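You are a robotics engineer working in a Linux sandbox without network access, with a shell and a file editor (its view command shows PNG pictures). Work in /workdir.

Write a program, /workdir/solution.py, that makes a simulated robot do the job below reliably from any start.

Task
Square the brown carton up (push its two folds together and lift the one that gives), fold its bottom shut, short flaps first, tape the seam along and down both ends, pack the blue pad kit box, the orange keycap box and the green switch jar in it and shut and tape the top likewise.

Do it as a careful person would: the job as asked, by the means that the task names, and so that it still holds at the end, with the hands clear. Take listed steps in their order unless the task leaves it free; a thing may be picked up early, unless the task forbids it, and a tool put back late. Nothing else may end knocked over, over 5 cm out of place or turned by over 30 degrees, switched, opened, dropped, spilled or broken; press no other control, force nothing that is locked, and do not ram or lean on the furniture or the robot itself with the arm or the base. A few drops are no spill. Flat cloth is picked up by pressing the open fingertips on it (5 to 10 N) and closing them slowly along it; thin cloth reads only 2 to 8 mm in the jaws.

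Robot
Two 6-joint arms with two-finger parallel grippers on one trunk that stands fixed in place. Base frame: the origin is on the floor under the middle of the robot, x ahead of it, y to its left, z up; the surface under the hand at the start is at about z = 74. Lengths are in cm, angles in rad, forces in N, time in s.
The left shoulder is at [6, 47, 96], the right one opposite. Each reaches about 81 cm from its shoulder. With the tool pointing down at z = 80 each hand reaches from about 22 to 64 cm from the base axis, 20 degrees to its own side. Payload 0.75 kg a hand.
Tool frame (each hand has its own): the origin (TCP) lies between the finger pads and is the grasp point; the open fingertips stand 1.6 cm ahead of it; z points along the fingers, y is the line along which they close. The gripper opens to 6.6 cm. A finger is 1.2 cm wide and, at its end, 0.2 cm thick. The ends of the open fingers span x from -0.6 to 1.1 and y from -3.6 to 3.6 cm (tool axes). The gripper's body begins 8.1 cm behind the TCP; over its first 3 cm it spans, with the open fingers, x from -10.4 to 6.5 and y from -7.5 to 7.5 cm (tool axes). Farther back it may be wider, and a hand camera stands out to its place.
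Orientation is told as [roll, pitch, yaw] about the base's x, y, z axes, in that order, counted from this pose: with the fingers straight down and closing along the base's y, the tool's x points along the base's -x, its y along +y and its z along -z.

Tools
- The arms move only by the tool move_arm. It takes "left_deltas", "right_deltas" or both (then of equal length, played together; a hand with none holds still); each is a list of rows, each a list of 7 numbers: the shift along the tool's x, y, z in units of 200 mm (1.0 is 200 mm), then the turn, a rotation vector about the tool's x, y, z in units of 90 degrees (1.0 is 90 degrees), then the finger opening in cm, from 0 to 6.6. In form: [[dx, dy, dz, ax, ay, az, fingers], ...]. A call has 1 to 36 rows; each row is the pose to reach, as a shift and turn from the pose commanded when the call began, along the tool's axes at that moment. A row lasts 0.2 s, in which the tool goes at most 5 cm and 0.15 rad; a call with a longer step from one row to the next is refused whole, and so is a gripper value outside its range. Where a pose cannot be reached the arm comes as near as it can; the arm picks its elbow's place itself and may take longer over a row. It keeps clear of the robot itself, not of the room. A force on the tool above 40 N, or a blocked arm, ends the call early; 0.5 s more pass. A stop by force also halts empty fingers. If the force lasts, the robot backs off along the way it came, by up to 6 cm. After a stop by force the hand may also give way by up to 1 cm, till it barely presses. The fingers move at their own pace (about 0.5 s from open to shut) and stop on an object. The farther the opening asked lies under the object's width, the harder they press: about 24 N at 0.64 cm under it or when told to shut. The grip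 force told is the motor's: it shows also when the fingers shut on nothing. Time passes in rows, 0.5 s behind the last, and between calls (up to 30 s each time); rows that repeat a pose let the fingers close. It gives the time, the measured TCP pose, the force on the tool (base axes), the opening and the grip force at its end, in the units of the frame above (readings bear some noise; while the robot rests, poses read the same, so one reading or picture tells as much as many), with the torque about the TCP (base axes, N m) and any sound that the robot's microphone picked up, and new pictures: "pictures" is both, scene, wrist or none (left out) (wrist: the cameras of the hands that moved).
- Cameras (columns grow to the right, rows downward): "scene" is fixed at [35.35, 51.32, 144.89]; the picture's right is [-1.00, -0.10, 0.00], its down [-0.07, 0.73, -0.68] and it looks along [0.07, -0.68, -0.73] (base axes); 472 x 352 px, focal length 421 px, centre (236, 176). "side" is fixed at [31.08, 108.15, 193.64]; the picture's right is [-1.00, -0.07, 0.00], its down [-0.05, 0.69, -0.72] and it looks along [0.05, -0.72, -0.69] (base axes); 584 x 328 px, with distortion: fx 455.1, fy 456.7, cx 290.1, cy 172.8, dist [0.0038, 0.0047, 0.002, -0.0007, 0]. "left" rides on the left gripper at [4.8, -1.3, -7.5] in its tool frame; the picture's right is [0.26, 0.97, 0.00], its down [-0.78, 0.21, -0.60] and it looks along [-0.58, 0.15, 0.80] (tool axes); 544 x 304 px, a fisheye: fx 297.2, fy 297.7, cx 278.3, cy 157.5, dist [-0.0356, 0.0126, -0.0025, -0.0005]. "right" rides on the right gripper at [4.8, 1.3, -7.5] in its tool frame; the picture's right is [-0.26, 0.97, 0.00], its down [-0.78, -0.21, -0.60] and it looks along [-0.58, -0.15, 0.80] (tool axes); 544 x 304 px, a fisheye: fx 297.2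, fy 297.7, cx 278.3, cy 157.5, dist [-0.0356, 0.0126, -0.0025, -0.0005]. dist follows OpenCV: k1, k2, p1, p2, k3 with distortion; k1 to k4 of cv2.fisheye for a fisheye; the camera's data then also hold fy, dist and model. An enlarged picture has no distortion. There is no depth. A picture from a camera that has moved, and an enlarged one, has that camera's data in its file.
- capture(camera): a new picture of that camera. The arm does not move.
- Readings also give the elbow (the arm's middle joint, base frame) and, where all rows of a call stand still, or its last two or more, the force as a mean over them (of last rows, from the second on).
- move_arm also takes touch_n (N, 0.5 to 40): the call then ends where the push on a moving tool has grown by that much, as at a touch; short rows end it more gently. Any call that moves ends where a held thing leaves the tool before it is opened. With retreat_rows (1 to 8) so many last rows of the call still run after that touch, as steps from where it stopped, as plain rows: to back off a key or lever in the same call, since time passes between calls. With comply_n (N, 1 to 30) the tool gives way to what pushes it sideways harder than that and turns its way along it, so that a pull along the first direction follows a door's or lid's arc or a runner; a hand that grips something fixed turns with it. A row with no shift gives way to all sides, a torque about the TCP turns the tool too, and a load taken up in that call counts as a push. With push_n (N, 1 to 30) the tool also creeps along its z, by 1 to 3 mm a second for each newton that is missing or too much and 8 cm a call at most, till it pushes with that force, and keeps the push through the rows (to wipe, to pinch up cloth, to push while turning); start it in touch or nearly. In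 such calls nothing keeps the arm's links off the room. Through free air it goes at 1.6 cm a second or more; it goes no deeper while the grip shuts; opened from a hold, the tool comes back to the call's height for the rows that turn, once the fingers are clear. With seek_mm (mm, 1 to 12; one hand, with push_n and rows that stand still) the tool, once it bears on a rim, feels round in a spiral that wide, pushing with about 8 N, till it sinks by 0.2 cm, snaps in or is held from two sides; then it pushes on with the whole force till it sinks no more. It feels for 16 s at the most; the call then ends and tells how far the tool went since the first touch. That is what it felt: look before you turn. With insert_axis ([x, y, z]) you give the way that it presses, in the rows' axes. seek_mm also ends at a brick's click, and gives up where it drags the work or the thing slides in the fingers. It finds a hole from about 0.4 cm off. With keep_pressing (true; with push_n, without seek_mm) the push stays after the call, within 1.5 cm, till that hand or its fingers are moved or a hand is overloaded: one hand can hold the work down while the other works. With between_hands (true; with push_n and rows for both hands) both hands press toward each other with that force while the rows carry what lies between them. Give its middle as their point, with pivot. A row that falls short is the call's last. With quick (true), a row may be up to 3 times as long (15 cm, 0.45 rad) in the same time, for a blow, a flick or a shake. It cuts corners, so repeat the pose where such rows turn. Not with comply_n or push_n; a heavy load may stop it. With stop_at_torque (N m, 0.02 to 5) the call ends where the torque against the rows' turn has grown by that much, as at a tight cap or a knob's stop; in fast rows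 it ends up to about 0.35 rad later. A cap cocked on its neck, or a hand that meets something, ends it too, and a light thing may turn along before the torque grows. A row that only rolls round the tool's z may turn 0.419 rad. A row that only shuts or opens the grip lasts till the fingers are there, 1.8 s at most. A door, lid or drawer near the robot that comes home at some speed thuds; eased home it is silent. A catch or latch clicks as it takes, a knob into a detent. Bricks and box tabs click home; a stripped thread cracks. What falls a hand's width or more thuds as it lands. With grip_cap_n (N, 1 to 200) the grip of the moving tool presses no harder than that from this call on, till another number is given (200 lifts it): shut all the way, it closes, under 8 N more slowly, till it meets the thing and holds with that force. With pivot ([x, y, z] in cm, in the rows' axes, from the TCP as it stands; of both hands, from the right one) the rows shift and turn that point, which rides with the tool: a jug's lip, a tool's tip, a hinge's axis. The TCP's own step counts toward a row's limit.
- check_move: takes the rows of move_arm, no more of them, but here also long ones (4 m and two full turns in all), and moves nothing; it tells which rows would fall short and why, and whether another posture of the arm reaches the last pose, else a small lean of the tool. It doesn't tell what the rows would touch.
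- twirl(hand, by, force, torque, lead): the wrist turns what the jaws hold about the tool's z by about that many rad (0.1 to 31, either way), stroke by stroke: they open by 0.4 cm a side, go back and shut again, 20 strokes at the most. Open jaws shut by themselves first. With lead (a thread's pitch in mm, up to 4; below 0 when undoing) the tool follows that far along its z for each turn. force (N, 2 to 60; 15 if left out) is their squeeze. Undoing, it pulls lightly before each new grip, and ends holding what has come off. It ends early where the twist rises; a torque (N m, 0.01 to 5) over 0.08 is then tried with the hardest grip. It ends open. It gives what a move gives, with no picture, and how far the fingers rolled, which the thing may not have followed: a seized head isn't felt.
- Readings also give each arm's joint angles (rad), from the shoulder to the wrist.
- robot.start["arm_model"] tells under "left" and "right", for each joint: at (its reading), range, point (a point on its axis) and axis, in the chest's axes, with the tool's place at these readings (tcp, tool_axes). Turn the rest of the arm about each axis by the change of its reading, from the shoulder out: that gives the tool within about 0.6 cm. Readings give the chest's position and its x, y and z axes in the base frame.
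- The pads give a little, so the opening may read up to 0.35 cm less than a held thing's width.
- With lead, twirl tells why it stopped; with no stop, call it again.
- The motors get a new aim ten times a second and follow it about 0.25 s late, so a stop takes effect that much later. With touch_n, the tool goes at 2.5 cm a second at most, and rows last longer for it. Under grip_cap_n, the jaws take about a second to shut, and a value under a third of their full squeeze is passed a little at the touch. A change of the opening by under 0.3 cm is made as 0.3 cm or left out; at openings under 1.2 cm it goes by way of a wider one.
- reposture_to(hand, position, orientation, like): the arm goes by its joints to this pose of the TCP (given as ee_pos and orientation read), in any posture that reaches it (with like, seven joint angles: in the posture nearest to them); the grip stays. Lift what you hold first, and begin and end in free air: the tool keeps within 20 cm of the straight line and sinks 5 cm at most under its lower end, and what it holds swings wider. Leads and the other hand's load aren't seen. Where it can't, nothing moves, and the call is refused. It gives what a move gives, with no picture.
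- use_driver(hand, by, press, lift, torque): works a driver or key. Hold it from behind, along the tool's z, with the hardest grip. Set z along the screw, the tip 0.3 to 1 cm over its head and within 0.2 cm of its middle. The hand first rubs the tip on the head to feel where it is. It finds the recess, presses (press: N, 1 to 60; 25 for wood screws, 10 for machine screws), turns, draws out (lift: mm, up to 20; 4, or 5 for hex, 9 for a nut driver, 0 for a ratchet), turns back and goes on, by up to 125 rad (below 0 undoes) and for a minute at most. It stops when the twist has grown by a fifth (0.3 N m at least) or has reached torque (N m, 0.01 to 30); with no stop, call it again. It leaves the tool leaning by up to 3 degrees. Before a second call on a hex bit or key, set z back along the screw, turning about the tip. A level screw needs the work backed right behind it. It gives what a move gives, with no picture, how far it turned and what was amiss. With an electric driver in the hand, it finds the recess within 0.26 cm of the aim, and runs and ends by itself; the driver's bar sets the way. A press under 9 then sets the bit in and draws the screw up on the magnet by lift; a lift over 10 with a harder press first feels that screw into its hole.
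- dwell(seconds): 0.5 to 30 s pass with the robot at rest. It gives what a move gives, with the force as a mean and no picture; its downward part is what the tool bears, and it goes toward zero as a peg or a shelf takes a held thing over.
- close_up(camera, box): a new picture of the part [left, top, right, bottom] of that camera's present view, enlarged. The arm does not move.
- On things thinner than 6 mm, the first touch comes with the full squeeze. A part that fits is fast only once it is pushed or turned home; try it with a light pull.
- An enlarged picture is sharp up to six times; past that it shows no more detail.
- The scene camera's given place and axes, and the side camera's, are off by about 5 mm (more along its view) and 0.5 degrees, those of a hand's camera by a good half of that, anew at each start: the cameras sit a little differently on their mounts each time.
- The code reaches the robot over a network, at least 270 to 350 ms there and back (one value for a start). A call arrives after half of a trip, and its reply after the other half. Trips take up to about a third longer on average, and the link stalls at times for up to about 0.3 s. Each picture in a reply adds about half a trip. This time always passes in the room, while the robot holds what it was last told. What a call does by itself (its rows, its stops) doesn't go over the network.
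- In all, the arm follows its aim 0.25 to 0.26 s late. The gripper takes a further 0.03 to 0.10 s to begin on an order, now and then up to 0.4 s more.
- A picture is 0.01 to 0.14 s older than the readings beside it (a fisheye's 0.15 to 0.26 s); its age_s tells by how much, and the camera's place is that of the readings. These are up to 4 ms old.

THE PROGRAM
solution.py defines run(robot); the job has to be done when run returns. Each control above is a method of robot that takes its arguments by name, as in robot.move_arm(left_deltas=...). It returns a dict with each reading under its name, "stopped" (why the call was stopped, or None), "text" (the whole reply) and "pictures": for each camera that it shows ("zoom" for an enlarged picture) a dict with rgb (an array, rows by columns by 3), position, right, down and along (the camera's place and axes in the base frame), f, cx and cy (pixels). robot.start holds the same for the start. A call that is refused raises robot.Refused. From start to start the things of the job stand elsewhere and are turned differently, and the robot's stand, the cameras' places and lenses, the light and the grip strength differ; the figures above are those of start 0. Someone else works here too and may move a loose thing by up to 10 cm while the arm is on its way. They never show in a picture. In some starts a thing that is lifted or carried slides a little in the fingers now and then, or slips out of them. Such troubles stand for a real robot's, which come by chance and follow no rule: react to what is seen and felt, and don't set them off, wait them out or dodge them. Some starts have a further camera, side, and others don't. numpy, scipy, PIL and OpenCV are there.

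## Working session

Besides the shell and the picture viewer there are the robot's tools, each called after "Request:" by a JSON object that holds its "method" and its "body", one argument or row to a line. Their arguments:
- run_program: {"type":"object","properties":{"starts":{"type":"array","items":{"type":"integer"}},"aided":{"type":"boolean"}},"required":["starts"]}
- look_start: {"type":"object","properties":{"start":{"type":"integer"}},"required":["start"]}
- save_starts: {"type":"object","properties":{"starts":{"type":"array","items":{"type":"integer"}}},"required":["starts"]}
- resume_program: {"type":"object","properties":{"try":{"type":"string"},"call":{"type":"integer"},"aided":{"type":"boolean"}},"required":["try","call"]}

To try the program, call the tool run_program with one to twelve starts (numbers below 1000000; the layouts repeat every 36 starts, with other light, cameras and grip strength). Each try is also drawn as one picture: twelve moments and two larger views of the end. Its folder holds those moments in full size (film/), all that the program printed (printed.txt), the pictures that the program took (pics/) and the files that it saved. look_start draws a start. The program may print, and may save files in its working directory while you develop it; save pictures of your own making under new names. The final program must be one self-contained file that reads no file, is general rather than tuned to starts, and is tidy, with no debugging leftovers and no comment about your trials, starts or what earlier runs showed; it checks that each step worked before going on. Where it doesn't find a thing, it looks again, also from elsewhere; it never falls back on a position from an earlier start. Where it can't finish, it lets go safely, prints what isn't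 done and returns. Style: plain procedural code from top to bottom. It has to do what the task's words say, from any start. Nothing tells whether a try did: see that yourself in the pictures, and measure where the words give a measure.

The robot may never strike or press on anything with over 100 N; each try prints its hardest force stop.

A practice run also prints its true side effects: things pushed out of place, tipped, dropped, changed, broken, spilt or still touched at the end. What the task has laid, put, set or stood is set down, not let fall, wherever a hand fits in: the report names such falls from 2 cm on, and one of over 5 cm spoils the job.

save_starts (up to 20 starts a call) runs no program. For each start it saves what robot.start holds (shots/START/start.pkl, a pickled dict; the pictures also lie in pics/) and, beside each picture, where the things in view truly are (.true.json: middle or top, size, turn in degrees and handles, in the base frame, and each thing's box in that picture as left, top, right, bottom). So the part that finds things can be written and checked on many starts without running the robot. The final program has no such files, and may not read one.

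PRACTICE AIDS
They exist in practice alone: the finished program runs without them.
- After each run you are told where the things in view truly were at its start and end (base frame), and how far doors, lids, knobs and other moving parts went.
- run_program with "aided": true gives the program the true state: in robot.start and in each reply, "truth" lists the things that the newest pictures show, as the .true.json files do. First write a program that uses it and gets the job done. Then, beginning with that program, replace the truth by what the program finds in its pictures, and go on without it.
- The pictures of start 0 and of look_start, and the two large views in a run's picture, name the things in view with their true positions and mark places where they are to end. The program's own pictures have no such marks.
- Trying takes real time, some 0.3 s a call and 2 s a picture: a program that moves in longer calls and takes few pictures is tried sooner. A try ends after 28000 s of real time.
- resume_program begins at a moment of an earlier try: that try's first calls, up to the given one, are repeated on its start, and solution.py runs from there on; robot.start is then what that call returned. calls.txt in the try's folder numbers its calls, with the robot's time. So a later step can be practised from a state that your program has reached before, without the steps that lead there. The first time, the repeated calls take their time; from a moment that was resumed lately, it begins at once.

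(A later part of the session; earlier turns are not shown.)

```bash
cd /workdir; cat src/d_main.py src/devhead.py src/t_x.py; cat lg.sh tp.sh; cat ed.py
```

```text
# ---------------------------------------------------------------- the job

def job():
    c, u = survey()
    goal = squaring_place(*S['home'])
    rest('right')
    clear_room(work_room(c, u, goal), outline(c, u, -11, 26, -13, 13))
    mark('cleared')  #dev
    flip(*tape_end('bottom', *shut_end('bottom', *erect(c, u, goal))))
    mark('flipped')  #dev
    c, f, top, _ = stand_ready('top')
    spread_longs(c, f, top)
    mark('spread')  #dev
    c, f, flaps = pack(c, f, top)
    tape_end('top', *shut_end('top', c, f, top, flaps))


def let_go():
    """Lays down what a hand still holds and takes both hands clear."""
    if 'gun' in S and holding_gun():
        return_gun()
    rest(*HANDS)


def run(robot):
    robot = start(robot)  #dev
    #final begin(robot)
    try:
        job()
    except (Failed, robot.Refused) as trouble:
        S['flaws'].append(f'{trouble}, and the steps after that are not done')
    except Exception:  #dev
        import traceback; log('CRASH', traceback.format_exc()[-900:])  #dev
    let_go()
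    log('END', S['flaws'])  #dev
    print('Not done: ' + '; '.join(S['flaws']) if S['flaws'] else 'The carton is packed, shut and taped.')
import os, glob, pickle
from PIL import Image
np.set_printoptions(precision=1, suppress=True, linewidth=200)
DEV = {'n': 0, 'log': None, 'cam': {}, 'warn': set()}
def log(*a):
    if DEV['log'] is None: DEV['log'] = open('log.txt', 'w')
    print(*a, file=DEV['log'], flush=True)
def save(pic, name):
    DEV['n'] += 1
    Image.fromarray(pic['rgb']).save(f"s{DEV['n']:02d}_{str(name).replace(' ','_')}.png")
def zoom(name, p, half=25, cam='side'):
    rb = S['robot']
    if not S.get('side', 1): cam = 'scene'
    if cam not in DEV['cam']: DEV['cam'][cam] = rb.capture(camera=cam)['pictures'][cam]
    c = DEV['cam'][cam]; d = np.asarray(p, float) - c['position']; z = d @ c['along']
    u = np.array([c['cx'] + c['f'] * (d @ c['right']) / z, c['cy'] + c['f'] * (d @ c['down']) / z]); H, W = c['rgb'].shape[:2]
    h = min(half * c['f'] / z, H / 2); w = h * W / H
    u[0] = np.clip(u[0], w, W - w); u[1] = np.clip(u[1], h, H - h)
    save(rb.close_up(camera=cam, box=[int(u[0] - w), int(u[1] - h), int(u[0] + w), int(u[1] + h)])['pictures']['zoom'], name)
def shot(name, cam):
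    r = S['robot'].capture(camera=cam); save(r['pictures'][cam], name); return r
def st(name='', hands=HANDS):
    r = S['reply']
    for h in hands:
        p, R = pose(h)
        log(f"  {name} {h[0]} p={p} err={p - S['aim'][h][0]} F={np.round(r[h + '_ft_force'])} o={r[h + '_opening']} g={r[h + '_grasp_force']}")
class Spy:
    def __init__(s, rb): s.rb = rb; s.start = rb.start; s.Refused = rb.Refused; s.n = 0
    def __getattr__(s, name):
        f = getattr(s.rb, name)
        def g(**k):
            s.n += 1
            r = f(**k)
            for l in (r.get('text') or '').split('\n'):
                if 'out of reach' in l or 'heard' in l or 'left the' in l: log('  TEXT', s.n, l[:160])
            if r.get('stopped'): log('  STOPPED', s.n, r['stopped'][:110])
            return r
        return g
def mark(name):
    os.makedirs('state', exist_ok=True)
    pickle.dump({k: v for k, v in S.items() if k != 'robot'} | {'reply': {a: b for a, b in S['reply'].items() if a != 'pictures'}}, open(f"state/{S['robot'].n}.pkl", 'wb'))
    log(f"== {name} call {S['robot'].n} t={S['reply']['clock']:.0f}")
def start(robot, run=None, call=0):
    rb = Spy(robot)
    if run is None: begin(rb); S['side'] = 'side' in rb.start['pictures']; S['T'] = {}
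    else:
        S.update(pickle.load(open(glob.glob(f'/workdir/runs/{run}*/state/{call}.pkl')[0], 'rb'))); S['robot'] = rb; rb.n = call
    S['aided'] = 'truth' in rb.start
    return rb
HULL = np.array([(x, y, z) for x in (-6, -11.3) for y in (-2.2, 2.2) for z in (-9.5, -13.8)] + [(x, y, z) for x in (-2, 2) for y in (-7.5, 7.5) for z in (-8.1, -11.3)]
    + [(6.3, y, z) for y in (-2, 2) for z in (-7.3, -9.4)] + [(0, 0, 1.6)] + [(x, y, z) for x in (-2.3, 2.3) for y in (-2.3, 2.3) for z in (-15, -22)])
def platform(h, p, r):
    P = p + HULL @ r.T
    return np.maximum(P[:, 0] - 19.9, P[:, 2] - 84).min()
_lead = lead
def lead(h, p, r):
    q, d = joints(h, p, r), stretch(h, p, r)
    bad = [i for i in range(6) if q[i] < LOW[i] + .05 or q[i] > HIGH[i] - .05] + (['far'] if d > 59.3 else [])
    bad += ['body'] if platform(h, p, r) < -1.5 else []
    key = (h, tuple(bad), S['robot'].n)
    if bad and key not in DEV['warn']: DEV['warn'].add(key); log('  LIMIT', S['robot'].n, h, bad, p, np.round(q, 2).tolist(), round(d, 1))
    return _lead(h, p, r)


def run(robot):
    n = int(os.getcwd().split('start')[-1])
    robot = start(robot, f'066_start{n}', 549)
    a = pickle.load(open(f'/workdir/runs/066_start{n}/data/34_sight_front.pkl', 'rb'))['args']
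    c, f, top = a['c'], a['f'], a['top']; middle = c
    l, place = np.cross(UP, f), (c, f, top)
    side = axes(tan(10) * f - l - UP, -f)
    spot = at(middle, top) + 2 * f + 6 * l
    move(left=[shifted('left', 3.5 * UP), tip(spot - 8 * f + 2 * l + 4 * UP, side), tip(spot + l + 3 * UP, side, 0),
               tip(spot + UP, side), tip(spot - 1.1 * UP + 0.4 * l, side)], step=1.5)
    roll(place, [(-10, -1.0, 10)], 0.5)
    gun_note('end', c, f, top)
    roll(place, [(-11.5, -0.5, 12), (-14.5, 2, 16)], 0.25)
    gun_note('over', c, f, top)
    roll(place, [(-14.5, 2, 35), (-14.5, 2, 70), (-13, -1.5, 70, 1)], 0.7)
    gun_note('tilt', c, f, top)
    roll(place, [(-8.6, -1.5, 70, 1)], 0.25)
    gun_note('low', c, f, top)
    for h in (1, 3, 5, 7):
        roll(place, [(-8.6, h, 70, 1)], 0.25)
        gun_note(f'up {h}', c, f, top)
    roll(place, [(-9, 10, 50), (-6, 6, 10)], 1)
    move(left=[shifted('left', -4 * side[:, 2]), shifted('left', 5 * l + 8 * UP)], step=1)
    p, r = gun_pose(*place, (pose('right')[0] - c) @ f + 5, 7, 10)
    move(right=[(p, r), (p - 6 * l, r), (at(p - 26 * l + 6 * f, 108), r)])
    return_gun()
    c, f, flaps, views = find_standing(c, f, top, SHUT)
    untaped(c, f, top, views)
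#!/bin/bash
# usage: lg.sh RUN [from-pattern] [grep -v pattern]
cd /workdir; for d in runs/$1*; do echo "#### $d"; sed -n "/${2:-.}/,\$p" $d/log.txt | grep -vE "${3:-^aside|took|^flat}" | sed -E "s/(ba|fr|le|ri)[BT]=-?[01] //g; s/np.float[0-9]*//g; s/array//g; s/ +/ /g; s/\[ /[/g; s/-0\. /0 /g; s/\.([] ])/\1/g" | cut -c1-150; done
#!/bin/bash
# taping digest
cd /workdir; for d in runs/$1*; do echo "#### $d"; grep -E "^placed|side |front |^  (hover|wall|on|along|near) e|marks|missing|STOP|TEXT|LIMIT|gun up|^==.(closed|flipped)| gun " $d/log.txt | sed -E "s/np.float[0-9]*//g; s/array//g; s/ +/ /g; s/\[ /[/g; s/-0\. /0 /g; s/\.([] ])/\1/g; s/ F=\[[^]]*\]//; s/share //" | cut -c1-${2:-130}; done
import re
def sub(path, old, new, n=1):
    path='/workdir/src/'+path+'.py'; s=open(path).read()
    assert s.count(old)>=1, (path, old[:60])
    assert n!=1 or s.count(old)==1, ('many', old[:60])
    open(path,'w').write(s.replace(old,new))
def func(path, name, new):
    path='/workdir/src/'+path+'.py'; s=open(path).read()
    m=re.search(r'^def %s\(.*?\n(?=\n\n\S|\Z|def )'%name, s, re.S|re.M)
    assert m, name
    rest=s[m.end():]
    if not new: rest=rest.lstrip('\n')
    open(path,'w').write(s[:m.start()]+new.lstrip('\n')+rest)
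```

```bash
cd /workdir; cat src/b_vision.py src/b_find.py
```

```text
# ---------------------------------------------------------------- pictures

BLUR = 0.5
FINGER = np.array([(x, y, z) for z, xs, ys in ((1.8, (-0.4, 1.2), (-0.25, 0.5)), (-5.4, (-2.9, 3.4), (0.3, 3.6))) for x in xs for y in ys])


def ramp(x, zero, one):
    return np.clip((x - zero) / (one - zero), 0, 1)


def project(view, points):
    local = (points - view['place']) @ view['axes']
    return view['centre'] + view['f'] * local[..., :2] / np.maximum(local[..., 2:], 0.5)


def on_plane(view, pixels, z):
    rays = np.concatenate([(pixels - view['centre']) / view['f'], np.ones_like(pixels[..., :1])], -1) @ view['axes'].T
    return view['place'] + rays * (z - view['place'][2]) / np.minimum(rays[..., 2:], -0.02)


def sample(image, pixels):
    if not pixels.size:
        return np.zeros(pixels.shape[:-1] + image.shape[2:])
    flat = np.clip(pixels, -9, 9999).reshape(-1, 2).astype(np.float32)
    rows = np.resize(flat, (len(flat) // 1000 + 1, 1000, 2))
    values = cv2.remap(image, rows, None, cv2.INTER_LINEAR).reshape(-1, *image.shape[2:])
    return values[:len(flat)].reshape(*pixels.shape[:-1], *image.shape[2:])


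def cover(view, parts, scale=1.0):
    """The mask of these convex parts in the view."""
    mask = np.zeros(np.round(np.array(view['seen'].shape) * scale).astype(int), np.uint8)
    for part in parts:
        cv2.fillConvexPoly(mask, cv2.convexHull(np.round(16 * (scale * (project(view, part) + 0.5) - 0.5)).astype(np.int32)), 1, shift=4)
    return mask


def grain(view, parts):
    """The size of a pixel on these parts."""
    return np.linalg.norm(np.vstack(parts).mean(0) - view['place']) / view['f']


def blobs(shows):
    mask = cv2.morphologyEx((shows > 0.5).astype(np.uint8), cv2.MORPH_CLOSE, np.ones((5, 5)))
    return cv2.findContours(mask, cv2.RETR_EXTERNAL, cv2.CHAIN_APPROX_SIMPLE)[0]


def solid(shows):
    """A colour's map with the print inside its patches filled in."""
    shows = shows.astype(np.float32)
    for blob in blobs(shows):
        cv2.fillConvexPoly(shows, cv2.convexHull(blob), 1)
    return shows


def make_view(name, reply):
    """A picture without distortion, its camera, and for each colour a map of where it shows."""
    picture = reply['pictures'][name]
    rgb, f, centre = picture['rgb'].astype(np.float32), picture['f'], vec(picture['cx'], picture['cy']) - 0.5
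    seen = np.ones(rgb.shape[:2], np.float32)
    view = dict(name=name, place=vec(*picture['position']), axes=np.column_stack([picture[k] for k in ('right', 'down', 'along')]), f=f)
    if picture.get('model') == 'fisheye':
        lens = np.array([[f, 0, centre[0]], [0, picture['fy'], centre[1]], [0, 0, 1]])
        centre = vec(360, 200)
        maps = cv2.fisheye.initUndistortRectifyMap(lens, vec(*picture['dist']), np.eye(3), np.array([[f, 0, 360], [0, f, 200], [0, 0, 1.0]]), (720, 400), cv2.CV_32FC1)
        rgb, seen = cv2.remap(rgb, *maps, cv2.INTER_CUBIC, borderMode=cv2.BORDER_REPLICATE).clip(0, 255), cv2.remap(seen, *maps, cv2.INTER_NEAREST)
    view.update(centre=centre, seen=seen, pivot=view['place'], tool=view['axes'], error=S['error'][name], doubt=S['doubt'][name])
    if name in HANDS:
        p, r = reading(reply, name)
        view.update(pivot=p, tool=r)
        seen[cover(view, [p + ((FINGER + (0, reply[name + '_opening'] / 2, 0)) * (1, side, 1)) @ r.T for side in (-1, 1)]) > 0] = 0
    logs = np.log(cv2.GaussianBlur(rgb, (0, 0), 0.8) + 4)
    light, a, b = logs.mean(2), logs[..., 0] - logs[..., 1], logs[..., 1] - logs[..., 2]
    grey = (seen > 0) & (light > 4.7) & (np.hypot(a, b - 0.05) < 0.18) & (rgb.max(2) < 252)
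    if grey.sum() > S['white'].get(name, (0,))[0]:
        S['white'][name] = (grey.sum(), np.median(a[grey]), np.median(b[grey]), np.median(light[grey]))
    _, a0, b0, light0 = S['white'].get(name, (0, 0, 0.05, 5.3))
    a, b, light = a - a0, b - b0, light - light0
    dark = cv2.morphologyEx(((light < -1.05) & (abs(cv2.blur(a, (3, 3))) < 0.13)).astype(np.uint8), cv2.MORPH_OPEN, np.ones((3, 3)))
    red, amber = ramp(a - b, 0.2, 0.4) * ramp(a, 0.3, 0.45), ramp(a, 0.26, 0.34) * ramp(b - a, 0.1, 0.2) * ramp(b, 0.45, 0.6)
    view.update(rgb=cv2.GaussianBlur(rgb, (0, 0), 0.6), light=light, a=a, b=b, clear=seen * (1 - dark), red=red, gun=np.maximum(red, amber),
                tape=np.maximum(ramp(light, -0.8, -1.2), ramp(a, 0.36, 0.48)), any=np.ones_like(a),
                brown=ramp(a, 0.09, 0.18) * ramp(b, 0.1, 0.22) * ramp(a, 0.52, 0.42) * (1 - dark),
                orange=solid(seen * ramp(a, 0.22, 0.32) * ramp(1.2 * a - b, -0.04, 0.03) * ramp(b - 0.45 * a, 0, 0.06)),
                blue=solid(seen * ramp(a, -0.12, -0.26) * ramp(b, 0.02, -0.08)), green=ramp(a, -0.15, -0.3) * ramp(b, 0.1, 0.25))
    return view


def look(*cameras):
    return [make_view(name, S['reply'] | {'pictures': S['robot'].capture(camera=name)['pictures']}) for name in cameras]


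def corrected(view, error):
    """The view with its camera turned about the hand, or itself, and shifted."""
    m = view['tool'] @ Rot.from_rotvec(np.radians(error[:3])).as_matrix() @ view['tool'].T
    return view | dict(axes=m @ view['axes'], place=view['pivot'] + m @ (view['place'] - view['pivot']) + error[3:])


# ---------------------------------------------------------------- fitting a model's edges to pictures

def block(origin, *sides):
    return origin + np.array([(i, j, k) for i in (0, 1) for j in (0, 1) for k in (0, 1)]) @ np.array(sides)


def drum(centre, axis, radius):
    ring = axes(axis, vec(0.6, 0.5, 0.62)) @ np.array([way(a) for a in range(0, 360, 18)]).T
    return np.vstack([centre + radius * ring.T + side * axis / 2 for side in (-1, 1)])


def hidden(view, points, parts, owner=-1):
    """Which points lie behind a part other than their own."""
    rays, behind = points - view['place'], False
    for k, part in enumerate(parts):
        planes = ConvexHull(part).equations
        slope, room = rays @ planes[:, :3].T, -planes[:, :3] @ view['place'] - planes[:, 3]
        reach = room / np.where(abs(slope) < 1e-9, 1e-9, slope)
        enter, leave = np.where(slope < 0, reach, 0).max(-1), np.where(slope >= 0, reach, 9).min(-1)
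        behind |= (owner != k) & (enter < leave) & (enter < 1 - 0.1 / np.linalg.norm(rays, axis=-1))
    return behind


def contours(view, parts, spacing=5):
    """Points on the parts' visible contours: as blends of two corners, with their outward normal, and whether they are on the whole's outline."""
    corners, starts = np.vstack(parts), np.cumsum([0] + [len(part) for part in parts])
    pixels, sides = project(view, corners), []
    for k in range(len(parts)):
        hull = starts[k] + cv2.convexHull(pixels[starts[k]:starts[k + 1]].astype(np.float32), returnPoints=False).ravel()
        sides += [(i, j, k) for i, j in zip(hull, np.roll(hull, -1))]
    sides = np.array(sides)
    spans = pixels[sides[:, 1]] - pixels[sides[:, 0]]
    counts = np.minimum(np.linalg.norm(spans, axis=1) / spacing + 0.6, 60).astype(int)
    side = np.repeat(np.arange(len(sides)), counts)
    t = ((np.arange(len(side)) - (np.cumsum(counts) - counts)[side] + 0.5) / counts[side])[:, None]
    ends, owner, normal = sides[side, :2], sides[side, 2], spans[side, ::-1] * (1, -1) / np.linalg.norm(spans[side], axis=1, keepdims=True)
    spots = corners[ends[:, 0]] * (1 - t) + corners[ends[:, 1]] * t
    points = project(view, spots)
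    keep = (sample(view['clear'], points) > 0.9) & ~hidden(view, spots, parts, owner)
    mask = cover(view, parts)
    outer = sample(mask, points + 2.5 * normal) + sample(mask, points + 5 * normal) == 0
    return dict(ends=ends[keep], t=t[keep], owner=owner[keep], normal=normal[keep], outer=outer[keep], pixels=points[keep])


def match_edges(view, points, colours, reach):
    """For each contour point the best edge along its normal: how far off it is and how sure."""
    steps = np.arange(-reach - 3, reach + 4)
    lines = points['pixels'][:, None] + steps[:, None] * points['normal'][:, None]
    rgb, clear, own = sample(view['rgb'], lines), sample(view['clear'], lines), np.zeros(lines.shape[:2])
    for colour in set(colours):
        mine = np.array(colours)[points['owner']] == colour
        own[mine] = sample(view[colour], lines[mine])
    change = np.linalg.norm(rgb[:, 4:-2] - rgb[:, 2:-4], axis=2)
    sharp = ramp(change / (rgb.mean((1, 2))[:, None] + 30), 0.04, 0.3)
    peak = (change >= np.roll(change, 1, 1)) & (change >= np.roll(change, -1, 1))
    fitting = np.where((points['outer'] & (np.array(colours)[points['owner']] != 'any'))[:, None], ramp(own[:, :-6] - own[:, 6:], 0.1, 0.7), 0.6 * own[:, :-6] * own[:, 6:])
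    sure = sharp * peak * fitting * clear[:, :-6] * clear[:, 6:]
    sure[:, [0, -1]] = 0
    n, best = np.arange(len(sure)), np.argmax(sure * np.exp(-0.7 * (steps[3:-3] / reach) ** 2), axis=1).clip(1, 2 * reach - 1)
    before, top, after = (change[n, best + k] for k in (-1, 0, 1))
    return steps[3:-3][best] + BLUR + ((after - before) / (4 * top - 2 * before - 2 * after + 1e-6)).clip(-0.5, 0.5), sure[n, best]


def best_shift(view, parts, colour, reach):
    """The shift in the picture, by up to reach cm, at which the parts best cover a patch of this colour; and how well they do."""
    inside = cover(view, parts, 0.25).astype(np.float32)
    rim = cv2.dilate(inside, np.ones((7, 7))) - inside
    x, y, w, h = cv2.boundingRect((inside + rim).astype(np.uint8))
    if not w:
        return np.zeros(2), 0.0
    shows = cv2.resize((2 * view[colour] - 1) * view['clear'], inside.shape[::-1], interpolation=cv2.INTER_AREA)
    n = int(reach / grain(view, parts) / 4)
    scores = cv2.matchTemplate(np.pad(shows, n)[y:y + h + 2 * n, x:x + w + 2 * n], (inside - 0.7 * rim)[y:y + h, x:x + w], cv2.TM_CCORR)
    spot = np.unravel_index(scores.argmax(), scores.shape)
    return 4.0 * (vec(*spot[::-1]) - n), scores.max() * (4 * grain(view, parts)) ** 2


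def solve(views, model, state, prior, spread, targets):
    """Least squares over the model's values and each camera's error, so that the contour points come onto their targets."""
    free, n = np.flatnonzero(spread > 0), len(state) - 6 * len(views)

    def residuals(x):
        state[free] = x
        corners, out = np.vstack(model(state[:n])), [(x - prior[free]) / spread[free]]
        for k, (view, (points, goal, weight)) in enumerate(zip(views, targets)):
            moved = corners[points['ends'][:, 0]] * (1 - points['t']) + corners[points['ends'][:, 1]] * points['t']
            miss = np.sum((project(corrected(view, state[n + 6 * k:n + 6 * k + 6]), moved) - goal) * points['normal'], 1)
            out.append(miss * weight)
        return np.concatenate(out)

    state[free] = least_squares(residuals, state[free], x_scale=spread[free], max_nfev=3).x


def fit(views, model, colours, guess, spread, search=0, errors=None, capture=2.0):
    """Moves the model until its contours lie on the pictures' edges. Gives its values, the share of its outline that was found, and the cameras' errors."""
    n = len(guess)
    prior = np.concatenate([guess] + [view['error'] for view in views])
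    spread = np.concatenate([spread] + [view['doubt'] for view in views])
    state = prior.copy() if errors is None else np.concatenate([guess, np.ravel(errors)])
    widest = min(capture / min(grain(view, model(guess)) for view in views), 48)
    for reach in [0] * bool(search) + [r for r in (48, 34, 22, 14, 9, 6) if r < 1.2 * widest] + [4, 3]:
        parts, targets, found, total = model(state[:n]), [], 0, 1e-6
        for view, error in zip(views, state[n:].reshape(-1, 6)):
            view = corrected(view, error)
            points = contours(view, parts)
            if reach:
                off, sure = match_edges(view, points, colours, reach)
                goal, weight = points['pixels'] + off[:, None] * points['normal'], np.sqrt(sure / (1 + (2.5 * off / reach) ** 2)) / (0.6 * reach)
                hits = (sure > 0.2) * (abs(off) < max(1.6, 0.15 / grain(view, parts)))
                found, total = found + np.sum(hits * points['outer']), total + np.sum(points['outer'])
            else:
                shift, score = best_shift(view, parts, colours[0], search)
                goal, weight = points['pixels'] + shift, points['outer'] * (score > 0) / 20
            targets.append((points, goal, weight))
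        solve(views, model, state, prior, spread, targets)
    return state[:n], found / total, state[n:].reshape(-1, 6)


# ---------------------------------------------------------------- the carton

def carton_parts(c, u, w, angle, flaps):
    """Walls and flaps of the carton about its middle; the flaps at its +w end, short ones first, have these angles, those at the other end the last one."""
    n = np.cross(w, u)
    slant = WIDTH * (cos(angle) * u + sin(angle) * n)
    a = c - (LENGTH * u + slant) / 2
    sides = [(a + slant, -slant), (a + LENGTH * u, slant), (a + LENGTH * u + slant, -LENGTH * u), (a, LENGTH * u)]
    walls, upper, lower = [], [], []
    for k, (start, side) in enumerate(sides):
        out, half = unit(np.cross(side, w)), WALL / 2 - BOARD * (k < 2)
        walls.append(block(start - half * w, side, 2 * half * w, BOARD * out))
        start, side = start + 0.3 * unit(side), side - 0.6 * unit(side)
        for parts, end, bend in ((upper, w, flaps[k]), (lower, -w, flaps[4])):
            parts.append(block(start + half * end, side, (FLAP - 0.1 * (k < 2)) * (cos(bend) * end - sin(bend) * out), BOARD * (cos(bend) * out + sin(bend) * end)))
    return walls + upper + lower


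def lying(x):
    """The tube on its front wall: that wall's middle, its direction, and the angle at the left fold."""
    u = way(x[2])
    return carton_parts(at(x, TABLE + BOARD) + WIDTH / 2 * (cos(x[3]) * u + sin(x[3]) * UP), u, np.cross(u, UP), x[3], np.zeros(5))


def standing(x):
    """The carton on end: middle, seam direction, shear, angles of the near, far, left and right flap, and of those below."""
    rise = FLAP if x[8] < 45 else BOARD
    return carton_parts(at(x, TABLE + rise + WALL / 2), way(x[2]), UP, x[3], x[4:])


# ---------------------------------------------------------------- finding things

BROWN = ['brown'] * 12


def calibrated(view):
    return corrected(view, view['error'])


def edginess(view, parts, colours):
    """How much of the parts' contours lies on edges of the picture."""
    off, sure = match_edges(view, contours(view, parts), colours, 4)
    return 10 * grain(view, parts) * np.sum(sure * np.exp(-(off / 2.5) ** 2) - 0.12)


def agreement(views, parts, colours):
    """How well the parts explain the pictures: by the area of their colour that they cover and by their edges."""
    return sum(np.sum(((2 * v[colours[0]] - 1) * v['clear'])[cover(v, parts) > 0]) * grain(v, parts) ** 2 + edginess(v, parts, colours) for v in views)


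def best_fit(views, model, colours, fits):
    return max(fits, key=lambda found: agreement(list(map(corrected, views, found[2])), model(found[0]), colours))


def best_place(views, parts, colour, reach):
< truncated lines 274-283 >
..., z), -1)[:, :, 0]
        shows = sample((2 * view[colour] - 1) * view['clear'], project(view, cells))
        scores += cv2.matchTemplate(shows, 1.7 * inside - 0.7 * cv2.dilate(inside, np.ones((7, 7))), cv2.TM_CCORR)
    return scores.max(), (vec(*np.unravel_index(scores.argmax(), scores.shape)[::-1]) - n) / 2


def locate(views, model, colours, guesses, spread, search, tries=1):
    """Fits the model from the most promising guesses; gives the best fit."""
    placed = [(*best_place(list(map(calibrated, views)), model(x), colours[0], search), x) for x in guesses]
    starts = [np.r_[x[:2] + shift, x[2:]] for _, shift, x in sorted(placed, key=lambda p: -p[0])[:tries]]
    return best_fit(views, model, colours, [fit(views, model, colours, x, spread, min(search, 5)) for x in starts])


def learn(views, errors):
    """Keeps what a good fit has shown of the errors of the hands' cameras."""
    for view, error in zip(views, errors):
        name = view['name']
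        if name in HANDS:
            known = S['doubt'][name][0] < 2
            S['error'][name] = (S['error'][name] + (0.3 if known else 1) * (error - S['error'][name])) * vec(1, 1, 1, 0, 0, 0)
            S['doubt'][name] = vec(1.3, 1.3, 1.3, 0.4, 0.4, 0.4)


def see_tube(views, c, yaws, search):
    fits = [locate(views, lying, BROWN, [np.r_[c[:2], yaw, angle] for yaw in yaws], vec(8, 8, 12, 25), search) for angle in (2, 15, 30, 45, 65, 90, 110)]
    return best_fit(views, lying, BROWN, fits)


def flap_angle(views, x, k):
    """The angle at which flap k best explains the pictures: by its free edge, by its outline, and by being bright where it faces up."""
    angles = np.arange(-60, 140 if k < 6 else 96, 3.0)
    others = [part for i, part in enumerate(standing(x)) if i != k and not (k > 5 and i in (4, 5) and x[i] > 60)]
    flaps = np.array([standing(np.r_[x[:k], angle, x[k + 1:]])[k] for angle in angles])[:, :, None, None]
    hinge, side, length, thick = flaps[:, 0], *(flaps[:, i] - flaps[:, 0] for i in (4, 2, 1))
    grid = hinge + thick / 2 + np.linspace(0.06, 0.94, 12)[:, None, None] * side + vec(0.15, 0.35, 0.55, 0.75, 0.9, 1)[:, None] * length
    score = np.zeros(len(angles))
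    for view in views:
        pixels, rays = project(view, grid), grid - view['place']
        seen = (sample(view['clear'], pixels) > 0.9) & ~hidden(view, grid, others)
        facing = np.sum(thick * rays, -1) / np.linalg.norm(rays, axis=-1) / BOARD
        brown, lit = sample(view['brown'], pixels), ramp(sample(view['light'], pixels), -0.75, -0.45)
        shade = abs(lit - ramp(-np.sign(facing) * thick[..., 2] / BOARD, 0.1, 0.45))
        face = np.where(sample(cover(view, others), pixels), 0.4 * (brown - 1), 2 * brown - 1) - 0.6 * shade * brown
        across = (pixels[:, -1, -1] - pixels[:, 0, -1])[:, None, None, ::-1] * (1, -1)
        line = np.log(sample(view['rgb'], pixels[:, :, -1:] + across / np.linalg.norm(across, axis=-1, keepdims=True) * np.arange(-3, 4)[:, None]) + 8)
        step = np.linalg.norm(line[:, :, 2:] - line[:, :, :-2], axis=-1) * vec(0.6, 0.9, 1, 0.9, 0.6)
        score += np.sum((face * seen * abs(facing))[..., :-1], (1, 2)) * 0.4 + np.sum((ramp(step.max(-1), 0.04, 0.3) - 0.35) * seen[..., -1], 1)
    return angles[score.argmax()]


def see_standing(views, c, f, flaps, below, search):
    """The standing carton with the angles of its upper flaps; the short ones only while the long ones leave them in sight."""
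    guesses = [np.r_[c[:2], heading(f) + yaw, 90 + shear, flaps, below] for yaw in range(-21, 22, 7) for shear in (0, -9)]
    x, share, errors = locate(views, standing, BROWN, guesses, vec(5, 5, 10, 5, 4, 4, 4, 4, 0), search)
    for _ in range(3 * (min(flaps) < 90)):
        before = x.copy()
        for k in (6, 7, 4, 5):
            if k > 5 or max(x[6:8]) < 25:
                x[k] = flap_angle(list(map(corrected, views, errors)), x, k)
        changed = abs(x - before).max() > 8
        x, share, errors = fit(views, standing, BROWN, x, vec(5, 5, 10, 5, 2, 2, 2, 2, 0), 0, errors, 2 * (changed or share < 0.6))
        if not changed:
            break
    return x, share, errors


def shows_inside(views, c, f, name):
    """Whether a thing's colour shows in the open carton, more vividly than shaded card does."""
    l = np.cross(UP, f)
    floor, mouth = (block(at(c, TABLE + z) - LENGTH / 2 * f - WIDTH / 2 * l, LENGTH * f, WIDTH * l, height * UP) for z, height in ((1, 6), (WALL, 0.5)))
    areas = [np.sum((v[name.split()[0]] > 0.6) * (abs(cv2.blur(v['a'], (3, 3)) - 0.08) > 0.34) * cover(v, [floor]) * cover(v, [mouth]) * v['clear'])
             * grain(v, [floor]) ** 2 for v in views]
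    log('     inside', name[:4], np.array(areas))  #dev
    return max(areas) > 3


def tape_marks(views, x):
    """How clearly tape shows, in the best view, at stations down the far end, along the seam and down the near end."""
    parts, f, l = standing(x), way(x[2]), way(x[2] + 90)
    top, end, wall = at(x, np.vstack(parts)[:, 2].max()), (LENGTH / 2 + BOARD + 0.1) * f, way(x[2] + x[3])
    down = np.arange(1.3, 4.4, 1)[:, None] * UP
    across = vec(-4.6, -4, -3.4, -1.6, -1.2, -0.8, 0.8, 1.2, 1.6, 3.4, 4, 4.6)[:, None]
    marks = []
    for stations, side in ((top + end - down, wall), (top + np.linspace(10.2, -10.2, 25)[:, None] * f, l), (top - end - down, wall)):
        grid, best = stations[:, None] + across * side, np.zeros(len(stations))
        for view in views:
            pixels = project(view, grid)
            seen = np.all((sample(view['seen'], pixels) > 0.9) & ~hidden(view, grid, parts), 1)
            tints = sample(cv2.blur(np.dstack([view[k] for k in ('light', 'a', 'b')]), (5, 5)), pixels).reshape(-1, 4, 3, 3).mean(2)
            for level in np.moveaxis(tints @ vec((1, 2, 0), (0, 1, 1)).T, -1, 0):
                best = np.maximum(best, seen * np.minimum(level[:, 1] - level[:, 0], level[:, 2] - level[:, 3]))
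        marks.append(best)
    return marks


def patches(view, colour, z, smallest, largest):
    """The places, at this height, of the patches of a colour whose area lies between these bounds."""
    view = calibrated(view)
    outlines = [on_plane(view, blob[:, 0].astype(float), z)[:, :2].astype(np.float32) for blob in blobs(view[colour] * view['seen'])]
    spots = [vec(*cv2.minAreaRect(c)[0]) for c in outlines if smallest < cv2.contourArea(c) < largest]
    return [p for p in spots if 15 < p[0] < 75 and abs(p[1]) < 75]


def filled(views, parts, colour):
    """How much of the parts is in sight, in square cm, and the share of it that has their colour."""
    weights = [cover(v, parts) * v['clear'] * grain(v, parts) ** 2 for v in views]
    area = sum(w.sum() for w in weights)
    return area, sum((w * v[colour]).sum() for w, v in zip(weights, views)) / (area + 1e-6)


def item_model(size):
    length, width, height = size
    if length == width:
        return lambda x: [drum(at(x, TABLE + height - LID / 2), LID * UP, width / 2)]
    return lambda x: [block(at(x, TABLE) - (length * way(x[2]) + width * way(x[2] + 90)) / 2, length * way(x[2]), width * way(x[2] + 90), height * UP)]


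def see_item(view, name, spots, yaws, sizes, search):
    """The best fit of a thing near one of these spots: its place, direction and size as it lies; None if there is no good one."""
    colour, fits = name.split()[0], []
    for size in sizes:
        model, boxy = item_model(size), size[0] > size[1]
        for p in spots:
            guesses = [np.r_[p[:2], yaw] for yaw in (yaws if boxy else [0])]
            x, share, errors = locate([view], model, [colour], guesses, vec(20, 20, 20 * boxy), search)
            seen = [corrected(view, errors[0])]
            area, full = filled(seen, model(x), colour)
            log('     item', name[:4], size, x, round(share, 2), round(area), round(full, 2), round(agreement(seen, model(x), [colour]))) if DEV.get('v') else None  #dev
            if share > 0.5 and full > 0.55 and area > 0.3 * size[0] * size[1]:
                fits.append((share * area * full, at(x, TABLE), way(x[2]), size))
    return max(fits, key=lambda f: f[0])[1:] if fits else None


def spot_item(view, name):
    length, width, height = ITEMS[name]
    spots = [p for p in patches(view, name.split()[0], TABLE + height * 0.8, 0.3 * length * width, 3 * length * width) if p[1] > -25]
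    sizes = [(length, width, height)] + [(length, height, width)] * (length > width)
    return see_item(view, name, spots, range(0, 180, 15), sizes, 2)


def lying_gun(x):
    """The tape gun's handle and the upper face of its roll."""
    r = turn(UP, x[2])
    face = at(x, TABLE + 5.2) + r @ GUN_ROLL
    return [block(at(x, TABLE + 1.2) + r @ vec(-15.3, -2.75, 0), *(r * vec(12.7, 2.05, 3.3)).T), drum(face, 0.1 * UP, 5.45), drum(face + 0.1 * UP, 0.1 * UP, 3.9)]


def see_gun(view, guesses, search):
    x, share, errors = locate([view], lying_gun, ['gun'] * 3, guesses, vec(20, 20, 20), search, 2)
    area, full = filled([corrected(view, errors[0])], lying_gun(x)[:1], 'red')
    log('     gun', x, round(share, 2), round(area), round(full, 2)) if DEV.get('v') else None  #dev
    return (at(x, TABLE), way(x[2])) if share > 0.4 and full > 0.7 and area > 12 else None


def spot_gun(view):
    spots = patches(view, 'red', TABLE + 5, 15, 120)
    guesses = [np.r_[p, yaw] for p in spots for yaw in range(-90, 91, 10)]
    return see_gun(view, guesses, 9) if guesses else None


def bare_table(views):
    """A map, two cells to the cm, of where some view shows nothing but the table's top for a cm around."""
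    cells = np.stack(np.meshgrid(np.arange(200) / 2, np.arange(300) / 2 - 75, TABLE, indexing='ij'), -1)[:, :, 0]
    bare = np.zeros((200, 300), np.uint8)
    for view in map(calibrated, views):
        rough = cv2.morphologyEx(view['light'], cv2.MORPH_GRADIENT, np.ones((3, 3)))
        plain = view['seen'] * (np.hypot(view['a'], view['b']) < 0.11) * (view['light'] > -0.65) * (rough < 0.12)
        bare |= cv2.erode((sample(cv2.erode(plain.astype(np.float32), np.ones((2, 2))), project(view, cells)) > 0.9).astype(np.uint8), np.ones((3, 3)))
    return cv2.morphologyEx(bare, cv2.MORPH_OPEN, np.ones((3, 3)))


def table_edge(bare):
    return np.median(np.argmax(np.r_[bare[24:80, 70:220], np.ones((1, 150))], 0)) / 2 + 11


def held_gun(roller, r):
    """The roller, the run of tape up to the roll, the roll and the side plate."""
    def slab(corners, z0, z1):
        return roller + np.array([vec(x, y, z) - GUN_ROLLER for x, y in corners for z in (z0, z1)]) @ r.T

    return [drum(roller, 4.9 * r[:, 2], 1.1), slab([(13.9, -6.1), (14, -6), (2.9, -4.5), (2.8, -4.4)], -2.4, 2.4),
            drum(roller + r @ (GUN_ROLL - GUN_ROLLER), 4.8 * r[:, 2], 5.45),
            slab([(-3.8, -3.1), (-3.8, 2.5), (6.7, 2.5), (14.4, -4.7), (14, -5.6)], -2.85, -2.55),
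            drum(roller + r @ (GUN_ROLL - GUN_ROLLER), 4.95 * r[:, 2], 3.9), slab([(x, y) for x in (-15.3, -2.6) for y in (-2.75, -0.7)], -1.65, 1.65)]


def onto_seam(view, c, f, top):
    """The view from just above the shut carton, corrected by the carton's edges and by its seam, bare or taped."""
    l, middle = np.cross(UP, f), at(c, top)
    box = [block(middle - LENGTH / 2 * f - 7.85 * l, LENGTH * f, 15.7 * l, -WALL * UP)]
    view = corrected(view, fit([view | dict(doubt=vec(2.5, 2.5, 2.5, 0.3, 0.3, 0.2))], lambda x: box, BROWN, np.zeros(1), np.zeros(1))[2][0])
    near, far, a = np.meshgrid(np.arange(-2.5, 2.5, 0.05), np.arange(-2.5, 2.5, 0.1), np.arange(-10, 10, 0.4))
    line = middle + a[..., None] * f + (near + (far - near) * (a + 10) / 20)[..., None] * l
    groove = ramp(cv2.morphologyEx(view['light'], cv2.MORPH_BLACKHAT, np.ones((13, 13))), 0.04, 0.6) * view['seen']
    score = sample(groove, project(view, line))
    for side in (-l, l):
        inner, outer = (project(view, line + k * side) for k in (2.25, 2.55))
        score += 0.5 * ramp(sample(view['b'], inner) - sample(view['b'], outer), 0.04, 0.3) * sample(view['clear'], inner) * sample(view['clear'], outer)
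    best = np.unravel_index(score.sum(2).argmax(), score.shape[:2])
    m = turn(UP, -np.degrees((far[best][0] - near[best][0]) / 20))
    return view | dict(place=middle + m @ (view['place'] - middle - (near[best][0] + far[best][0]) / 2 * l), axes=m @ view['axes'],
                       error=np.zeros(6), doubt=np.zeros(6), clear=view['seen'])


def swung(roller, r, f, x):
    """The held gun's roller and axes after a shift and after turns about the grip, sideways and along the seam."""
    l, grip = np.cross(UP, f), roller + r @ (GUN_GRIP - GUN_ROLLER)
    m = turn(f, x[3]) @ turn(l, x[4])
    return grip + m @ (roller - grip) + x[0] * f + x[1] * l + x[2] * UP, m @ r


def onto_side(view, carton):
    """The view of the carton's left side, corrected by the carton's edges; and the share of them that was found."""
    view = view | dict(doubt=vec(4, 4, 4, 0.8, 0.8, 0.8), clear=view['seen'])
    edges, wall, flap = ['any'] * 12, carton[2], carton[6]
    hinge = flap[1] + np.linspace(0.1, 0.9, 20)[:, None] * (flap[5] - flap[1])

    def merit(found):
        v = corrected(view, found[2][0])
        above, below = (project(v, hinge + 0.9 * unit(side)) for side in (flap[3] - flap[1], wall[1] - wall[3]))
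        shade = ramp(sample(v['light'], above) - sample(v['light'], below), 0, 0.3) * sample(v['brown'], above) * sample(v['seen'], below)
        return (1 + found[1]) * edginess(v, carton, edges) + 60 * shade.mean()

    turns = [vec(x, y, 0, 0, 0, 0) for x in (-4, 0, 4) for y in range(-8, 9, 2)]
    _, share, errors = max((fit([view], lambda x: carton, edges, np.zeros(1), np.zeros(1), 0, view['error'] + t, 1.6) for t in turns), key=merit)
    return corrected(view, errors[0]) | dict(error=np.zeros(6), doubt=np.zeros(6)), share


def see_from_side(view, roller, r, f):
    """Where the held gun is, by a view of its side."""
    def model(x):
        return held_gun(*swung(roller, r, f, x))

    colours, fits = ['any'] * 4 + ['red'] * 2, []
    for swing in (-6, 0, 6):
        guesses = [vec(a, 0, h, swing, lean) for a in (-1.2, -0.6, 0, 0.6, 1.2) for h in np.arange(-2.4, 2, 0.6) for lean in (-4, -2, 0, 2, 4)]
        guess = max(guesses, key=lambda x: edginess(view, model(x), colours))
        fits.append(fit([view], model, colours, guess, vec(0.7, 0.7, 0.7, 3, 2), 0, None, 0.8))
    x, share, _ = max(fits, key=lambda found: edginess(view, model(found[0]), colours))
    return swung(roller, r, f, x), share


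def see_from_front(view, roller, r, f, swings):
    """Where the held gun is, by a view along the seam; it may have swung sideways in the fingers by these angles."""
    def model(x):
        return held_gun(*swung(roller, r, f, x))[:4]

    colours = ['tape'] * 4
    x = max((vec(0, 0, h, swing, 0) for swing in swings for h in (-0.5, 0, 0.5)), key=lambda x: agreement([view], model(x), colours))
    x, share, _ = fit([view], model, colours, x, vec(0.4, 1, 0.6, 3, 1.5), 0, None, 0.9)
    return swung(roller, r, f, x), share
```

```bash
cd /workdir; cat src/b_truth.py | cut -c1-220; ./lg.sh 069_start112 '== flipped' | head -30; nproc; uptime
```

```text
# ---------------------------------------------------------------- truth logging (dev)
EDGES = [23,28,18,18,28,18,28,18,18,23,23,19,23,23,28,23,23,23,28,33,19,18,23,26,18,28,18,23,23,18,28,18,18,18,23,23]
def soft(f):
    def g(*a, **k):
        try: return f(*a, **k)
        except Exception as e:
            if S.get('aided'): log('  truth?', f.__name__, repr(e)[:60])
    return g


def things(cams=('side', 'scene')):
    T = {}
    for cam in cams if S.get('aided') else ():
        if cam == 'side' and not S.get('side', 1): continue
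        T.update({t['name']: t for t in S['robot'].capture(camera=cam).get('truth') or []})
    S.setdefault('T', {}).update(T)
    return T


def box_truth(T):
    g = lambda n: T.get('brown carton ' + n)
    us = [s * vec(*g(n)['axis']) for n, s in (('front bottom flap', -1), ('front top flap', 1), ('back bottom flap', 1), ('back top flap', -1)) if g(n)]
    ws = [-vec(*g(n)['axis']) for n in ('left wall', 'back wall', 'right wall') if g(n)]
    u = unit(np.sum(us, 0)); w = unit(ws[0]); n = np.cross(u, w); th = shear(T)
    side = 15 * cos(th) * u + 15 * sin(th) * n
    if 'brown carton' in T: c = vec(*T['brown carton']['centre']) + 0.175 * n + side / 2
    elif g('back wall'): c = vec(*g('back wall')['centre']) - 0.175 * n - side / 2
    elif g('left wall'): c = vec(*g('left wall')['centre']) + 11.175 * u
    else: c = vec(*g('right wall')['centre']) - 11.175 * u
    return c, u, n, w


def shear(T):
    for k, f in (('left wall', 0), ('right wall', 0), ('back wall', 180)):
        if 'brown carton ' + k in T: return abs(f - T['brown carton ' + k]['now'])


def flap_truth(T, f):
    c, u, n, w = box_truth(T); end = 'bottom' if w[2] < 0 else 'top'; s = np.sign(u @ f); t = np.sign(n @ np.cross(UP, f))
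    names = ['left', 'right'][::int(s)] + ['back', 'front'][::int(t)]
    return np.array([(T.get(k) or S['T'].get(k) or {'now': 0})['now'] for k in (f'brown carton {x} {end} flap' for x in names)], float)


@soft
def flap_note(step, place):
    """Where the outer fingertips are on the real carton: inward of the hinge, along the hinge, above it."""
    if not S.get('aided'): return log('  ', [round(v[0]) for v in step.values()], *[pose(h)[0] - S['aim'][h][0] for h in step], [opening(h) for h in step])
    c0, f0, top, long = place
    T = things(); c, u, n, w = box_truth(T); f = way(heading(f0) + wrap(heading(u) - heading(f0), 180)); l = np.cross(UP, f)
    end = 'bottom' if w[2] < 0 else 'top'
    s = f"   {[round(v[0]) for v in step.values()]} dc=({(c - c0) @ f0:.1f},{(c - c0) @ np.cross(UP, f0):.1f}) daz={heading(f) - heading(f0):.0f} sh={shear(T):.0f}" + (f' tip={np.degrees(np.arccos(abs(w[2]))):.0f}' if ab
    for h in step:
        inward = -SIDE[h] * l if long else SIDE[h] * f
        k = min((k for k in T if k.endswith(end + ' flap') and (k.split()[2] in ('front', 'back')) == long), key=lambda k: (vec(*T[k]['centre']) - c) @ inward, default=None)
        p, r = pose(h); e = p - S['aim'][h][0]
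        q = p + r @ vec(0.4, -np.sign(r[:, 1] @ inward) * opening(h) / 2, 1.6) - (at(c, top - BOARD * (1 if long else 2)) - (WIDTH if long else LENGTH) / 2 * inward)
        x, z = q @ inward, q[2]
        s += f" | {h[0]} {T[k]['now'] if k else 999:.0f} tip r={np.hypot(x, z):.1f} a={np.degrees(np.arctan2(x, z)):.0f} s={q @ np.cross(UP, inward):.1f} e=({e @ inward:.1f},{e @ np.cross(UP, inward):.1f},{e[2]:.1f}) o={
    log(s)


def note(name, pic=None, half=22):
    T = things(); s = f"{name}: t={S['reply']['clock']:.0f} "
    try:
        c, u, n, w = box_truth(T); s += f"c={c} az={heading(u):.0f} w={w} "
    except Exception: c = vec(36, -5, 85)
    for k, t in sorted(T.items()):
        if 'now' in t and ('flap' in k and abs(t['now']) > 2 or 'left wall' in k):
            x = k.split()[2:]; s += f"{x[0][:2]}{x[1][0].upper()}={t['now']:.0f} "
    if T: log(s)
    if pic: zoom(name, c + 3 * UP if pic is True else pic, half, 'side')


def look(*cams):
    import sys
    R = [S['robot'].capture(camera=cam) for cam in cams]; pics = {cam: r['pictures'][cam] for cam, r in zip(cams, R)}
    T = DEV['T'] = {t['name']: t for r in R for t in r.get('truth') or []} | things()
    fr = sys._getframe(1); name = fr.f_code.co_name
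    if name == 'look_at': name = fr.f_back.f_code.co_name
    os.makedirs('data', exist_ok=True); DEV['d'] = DEV.get('d', 0) + 1
    pickle.dump(dict(name=name, pics=pics, truth=T, pose={h: pose(h) for h in HANDS}, aim=dict(S['aim']), gun=S.get('gun'), edge=S.get('edge'), call=S['robot'].n,
                     opening={h: opening(h) for h in HANDS}, mount=S['mount'], S={k: S.get(k) for k in ('white', 'error', 'doubt', 'items', 'home', 'flaps')},
                     args={k: v for k, v in (fr.f_back if name.startswith('find_') and fr.f_code.co_name == 'look_at' else fr).f_locals.items() if isinstance(v, (np.ndarray, float, int, str, tuple)) and np.size(k) and le
                open(f"data/{DEV['d']:02d}_{name}.pkl", 'wb'))
    return [make_view(name, S['reply'] | {'pictures': pics}) for name in cams]


@soft
def told_tube(x, share):
    log(f"  #{DEV['d']} tube {x} share {share:.2f}")
    T = DEV['T']; c, u, n, w = box_truth(T); th = shear(T)
    log('       err', x - np.r_[(c - 7.5 * cos(th) * u)[:2], heading(u), th], 'w', w)


@soft
def told_standing(x, share):
    log(f"  #{DEV['d']} standing {x[:8]} share {share:.2f}")
    T = DEV['T']; c, u, n, w = box_truth(T); S['T'].update(T); f = way(x[2] + wrap(heading(u) - x[2], 180))
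    log('       err', x[:8] - np.r_[c[:2], heading(f), shear(T) if w[2] > 0 else 180 - shear(T), flap_truth(T, f)], 'w', w)


@soft
def told_item(name, seen):
    t = DEV['T'].get(name)
    log(f"  #{DEV['d']} {name[:5]}", seen and (seen[0][:2], round(heading(seen[1])), seen[2][1]), *(['err', (seen[0] - t['centre'])[:2], round(wrap(heading(seen[1]) - t['yaw'], 180)) * (name[0] != 'g')] if t and seen els


@soft
def told_gun(seen):
    t = (things(('right', 'side')) or DEV['T']).get('red tape gun')
    log(f"  #{DEV['d']} gun", seen and (seen[0][:2], round(heading(seen[1]))), *(['err', (seen[0] - t['centre'])[:2], round(wrap(heading(seen[1]) - t['yaw']))] if t and seen else [t and t['centre']]))


@soft
def told_packed(c, f):
    l = np.cross(UP, f)
    log('   left', [k[:4] for k in S['items']], {k[:4]: (np.array([f, l, UP]) @ (vec(*t['centre']) - c), round(wrap(t['yaw'] - heading(l), 180))) for k, t in DEV['T'].items() if k in ITEMS})


def gun_truth(top):
    T = things(); g = T['red tape gun']; c, u, n, w = box_truth(T); f = way(-14 + wrap(heading(u) + 14, 180)); l = np.cross(UP, f)
    F = np.column_stack([f, l, UP]); gc = F.T @ (vec(*g['centre']) - at(c, top)); d = F.T @ (vec(*g['handles'][0]) - vec(*g['centre']))
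    le = np.degrees(np.arctan2(-d[0], d[2])) - 10.6; side = np.degrees(np.arcsin(d[1] / 9.35))
    R = turn((1, 0, 0), -side) @ turn((0, 1, 0), -le) @ np.array([[0, 1, 0], [0, 0, -1], [-1, 0, 0.]])
    return np.r_[gc + R @ GUN_ROLLER, side, le]


@soft
def told_held(name, q, m, share, c, f, top):
    F = np.array([f, np.cross(UP, f), UP]); est = np.r_[F @ (q - at(c, top)), np.degrees(np.arcsin(m[2, 2])), np.degrees(np.arcsin(m[:, 0] @ f))]
    log(f"  #{DEV['d']} {name} {est} share {share:.2f}", *(['err', est - gun_truth(top)] if S.get('aided') else []))


@soft
def gun_note(name, c, f, top):
    e = np.array([f, np.cross(UP, f), UP]) @ (pose('right')[0] - S['aim']['right'][0])
    log(f"  {name} e={e} F={np.round(S['reply']['right_ft_force'])}", *(['roller', gun_truth(top), 'box', box_off(c, f)] if S.get('aided') else []))


def box_off(c, f):
    p, u, n, w = box_truth(S['T']); return np.r_[(p - c) @ f, (p - c) @ np.cross(UP, f), wrap(heading(u) - heading(f), 180)]
#### runs/069_start112
== flipped call 1368 t=2421
 #96 standing [37.3 -3 -23.5 92.6 2.5 0.5 0.6 0.7] share 0.79
 err [-0.5 0.1 -0.5 5.2 1.2 0.5 0.5 -0.1] w [0 0 1]
placed? [1.3 -0.5 0 ] -8
 #97 standing [38.1 -2.3 -17.3 92.6 2.7 1.1 1.2 0.7] share 0.79
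 err [-0.4 0 -1.1 5.2 1.4 1.1 1.1 -0.1] w [0 0 1]
placed? [2.1 0.2 0 ] -2
 #98 standing [38.2 -2.2 -17.4 92.5 0.9 1.1 1.3 0.5] share 0.80
 err [-0.4 0 -1.1 5.1 -0.4 1.1 1.2 -0.3] w [0 0 1]
placed? [2.2 0.3 0 ] -2
 #99 standing [38.1 -2.1 -17.2 92.6 0.9 1.2 1.4 0.6] share 0.78
 err [-0.4 0 -1 5.2 -0.4 1.2 1.3 -0.2] w [0 0 1]
placed? [2.1 0.4 0 ] -2
 #100 standing [38 -2.2 -17.3 92.6 1 1 1 0.5] share 0.78
 err [-0.5 0 -1 5.2 -0.3 1 0.9 -0.3] w [0 0 1]
spread: t=2586 c=[38.5 -2.3 79.2] az=-18 w=[0 0 1] baB=90 baT=-72 frB=90 frT=-67 leB=90 leW=87 riB=90 
== spread call 1460 t=2590
 #101 standing [38.1 -2.2 -18 92.7 2.4 1.2 -34.7 -36.8] share 0.77
 err [-0.5 0 -1.2 5.3 1.1 1.2 -0.6 0.2] w [0 0 1]
 #102 blue (([38.1, 26.8]), 2, 5.4) err [-0.2 0.6] -2
 #103 blue (([38.1, 25.7]), 0, 5.4) err [-0.2 -0.5] -4
 #104 blue (([38.1, 25.8]), -1, 5.4) err [-0.2 -0.4] -5
 in l p=[33.8 -1.9 81.8] err=[1.2 -0.1 1.8] F=[9 -9 8] o=5.33 g=10.8
 down l p=[33.3 -2.2 81 ] err=[1 -0.5 2.7] F=[5 0 17] o=5.4 g=11.7
 #105 standing [41 3.5 -24.3 89.7 -2.8 3.4 -38.3 -24.9] share 0.28
 err [0.7 4.1 -3.9 2.3 -1.4 3.4 -26 10.9] w [0.4 0.9 0.1]
 #106 standing [41.8 4.1 -28.9 93.7 0.1 3.7 -27.1 -29.4] share 0.24
 err [1.4 4.8 -8.5 6.3 1.5 3.7 -14.8 6.4] w [0.4 0.9 0.1]
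 #107 standing [41.2 4 -31.9 90.4 -4.2 -3 -32.7 -29.9] share 0.21
2
 07:02:49 up  4:58,  0 users,  load average: 0.09, 0.20, 0.31
```

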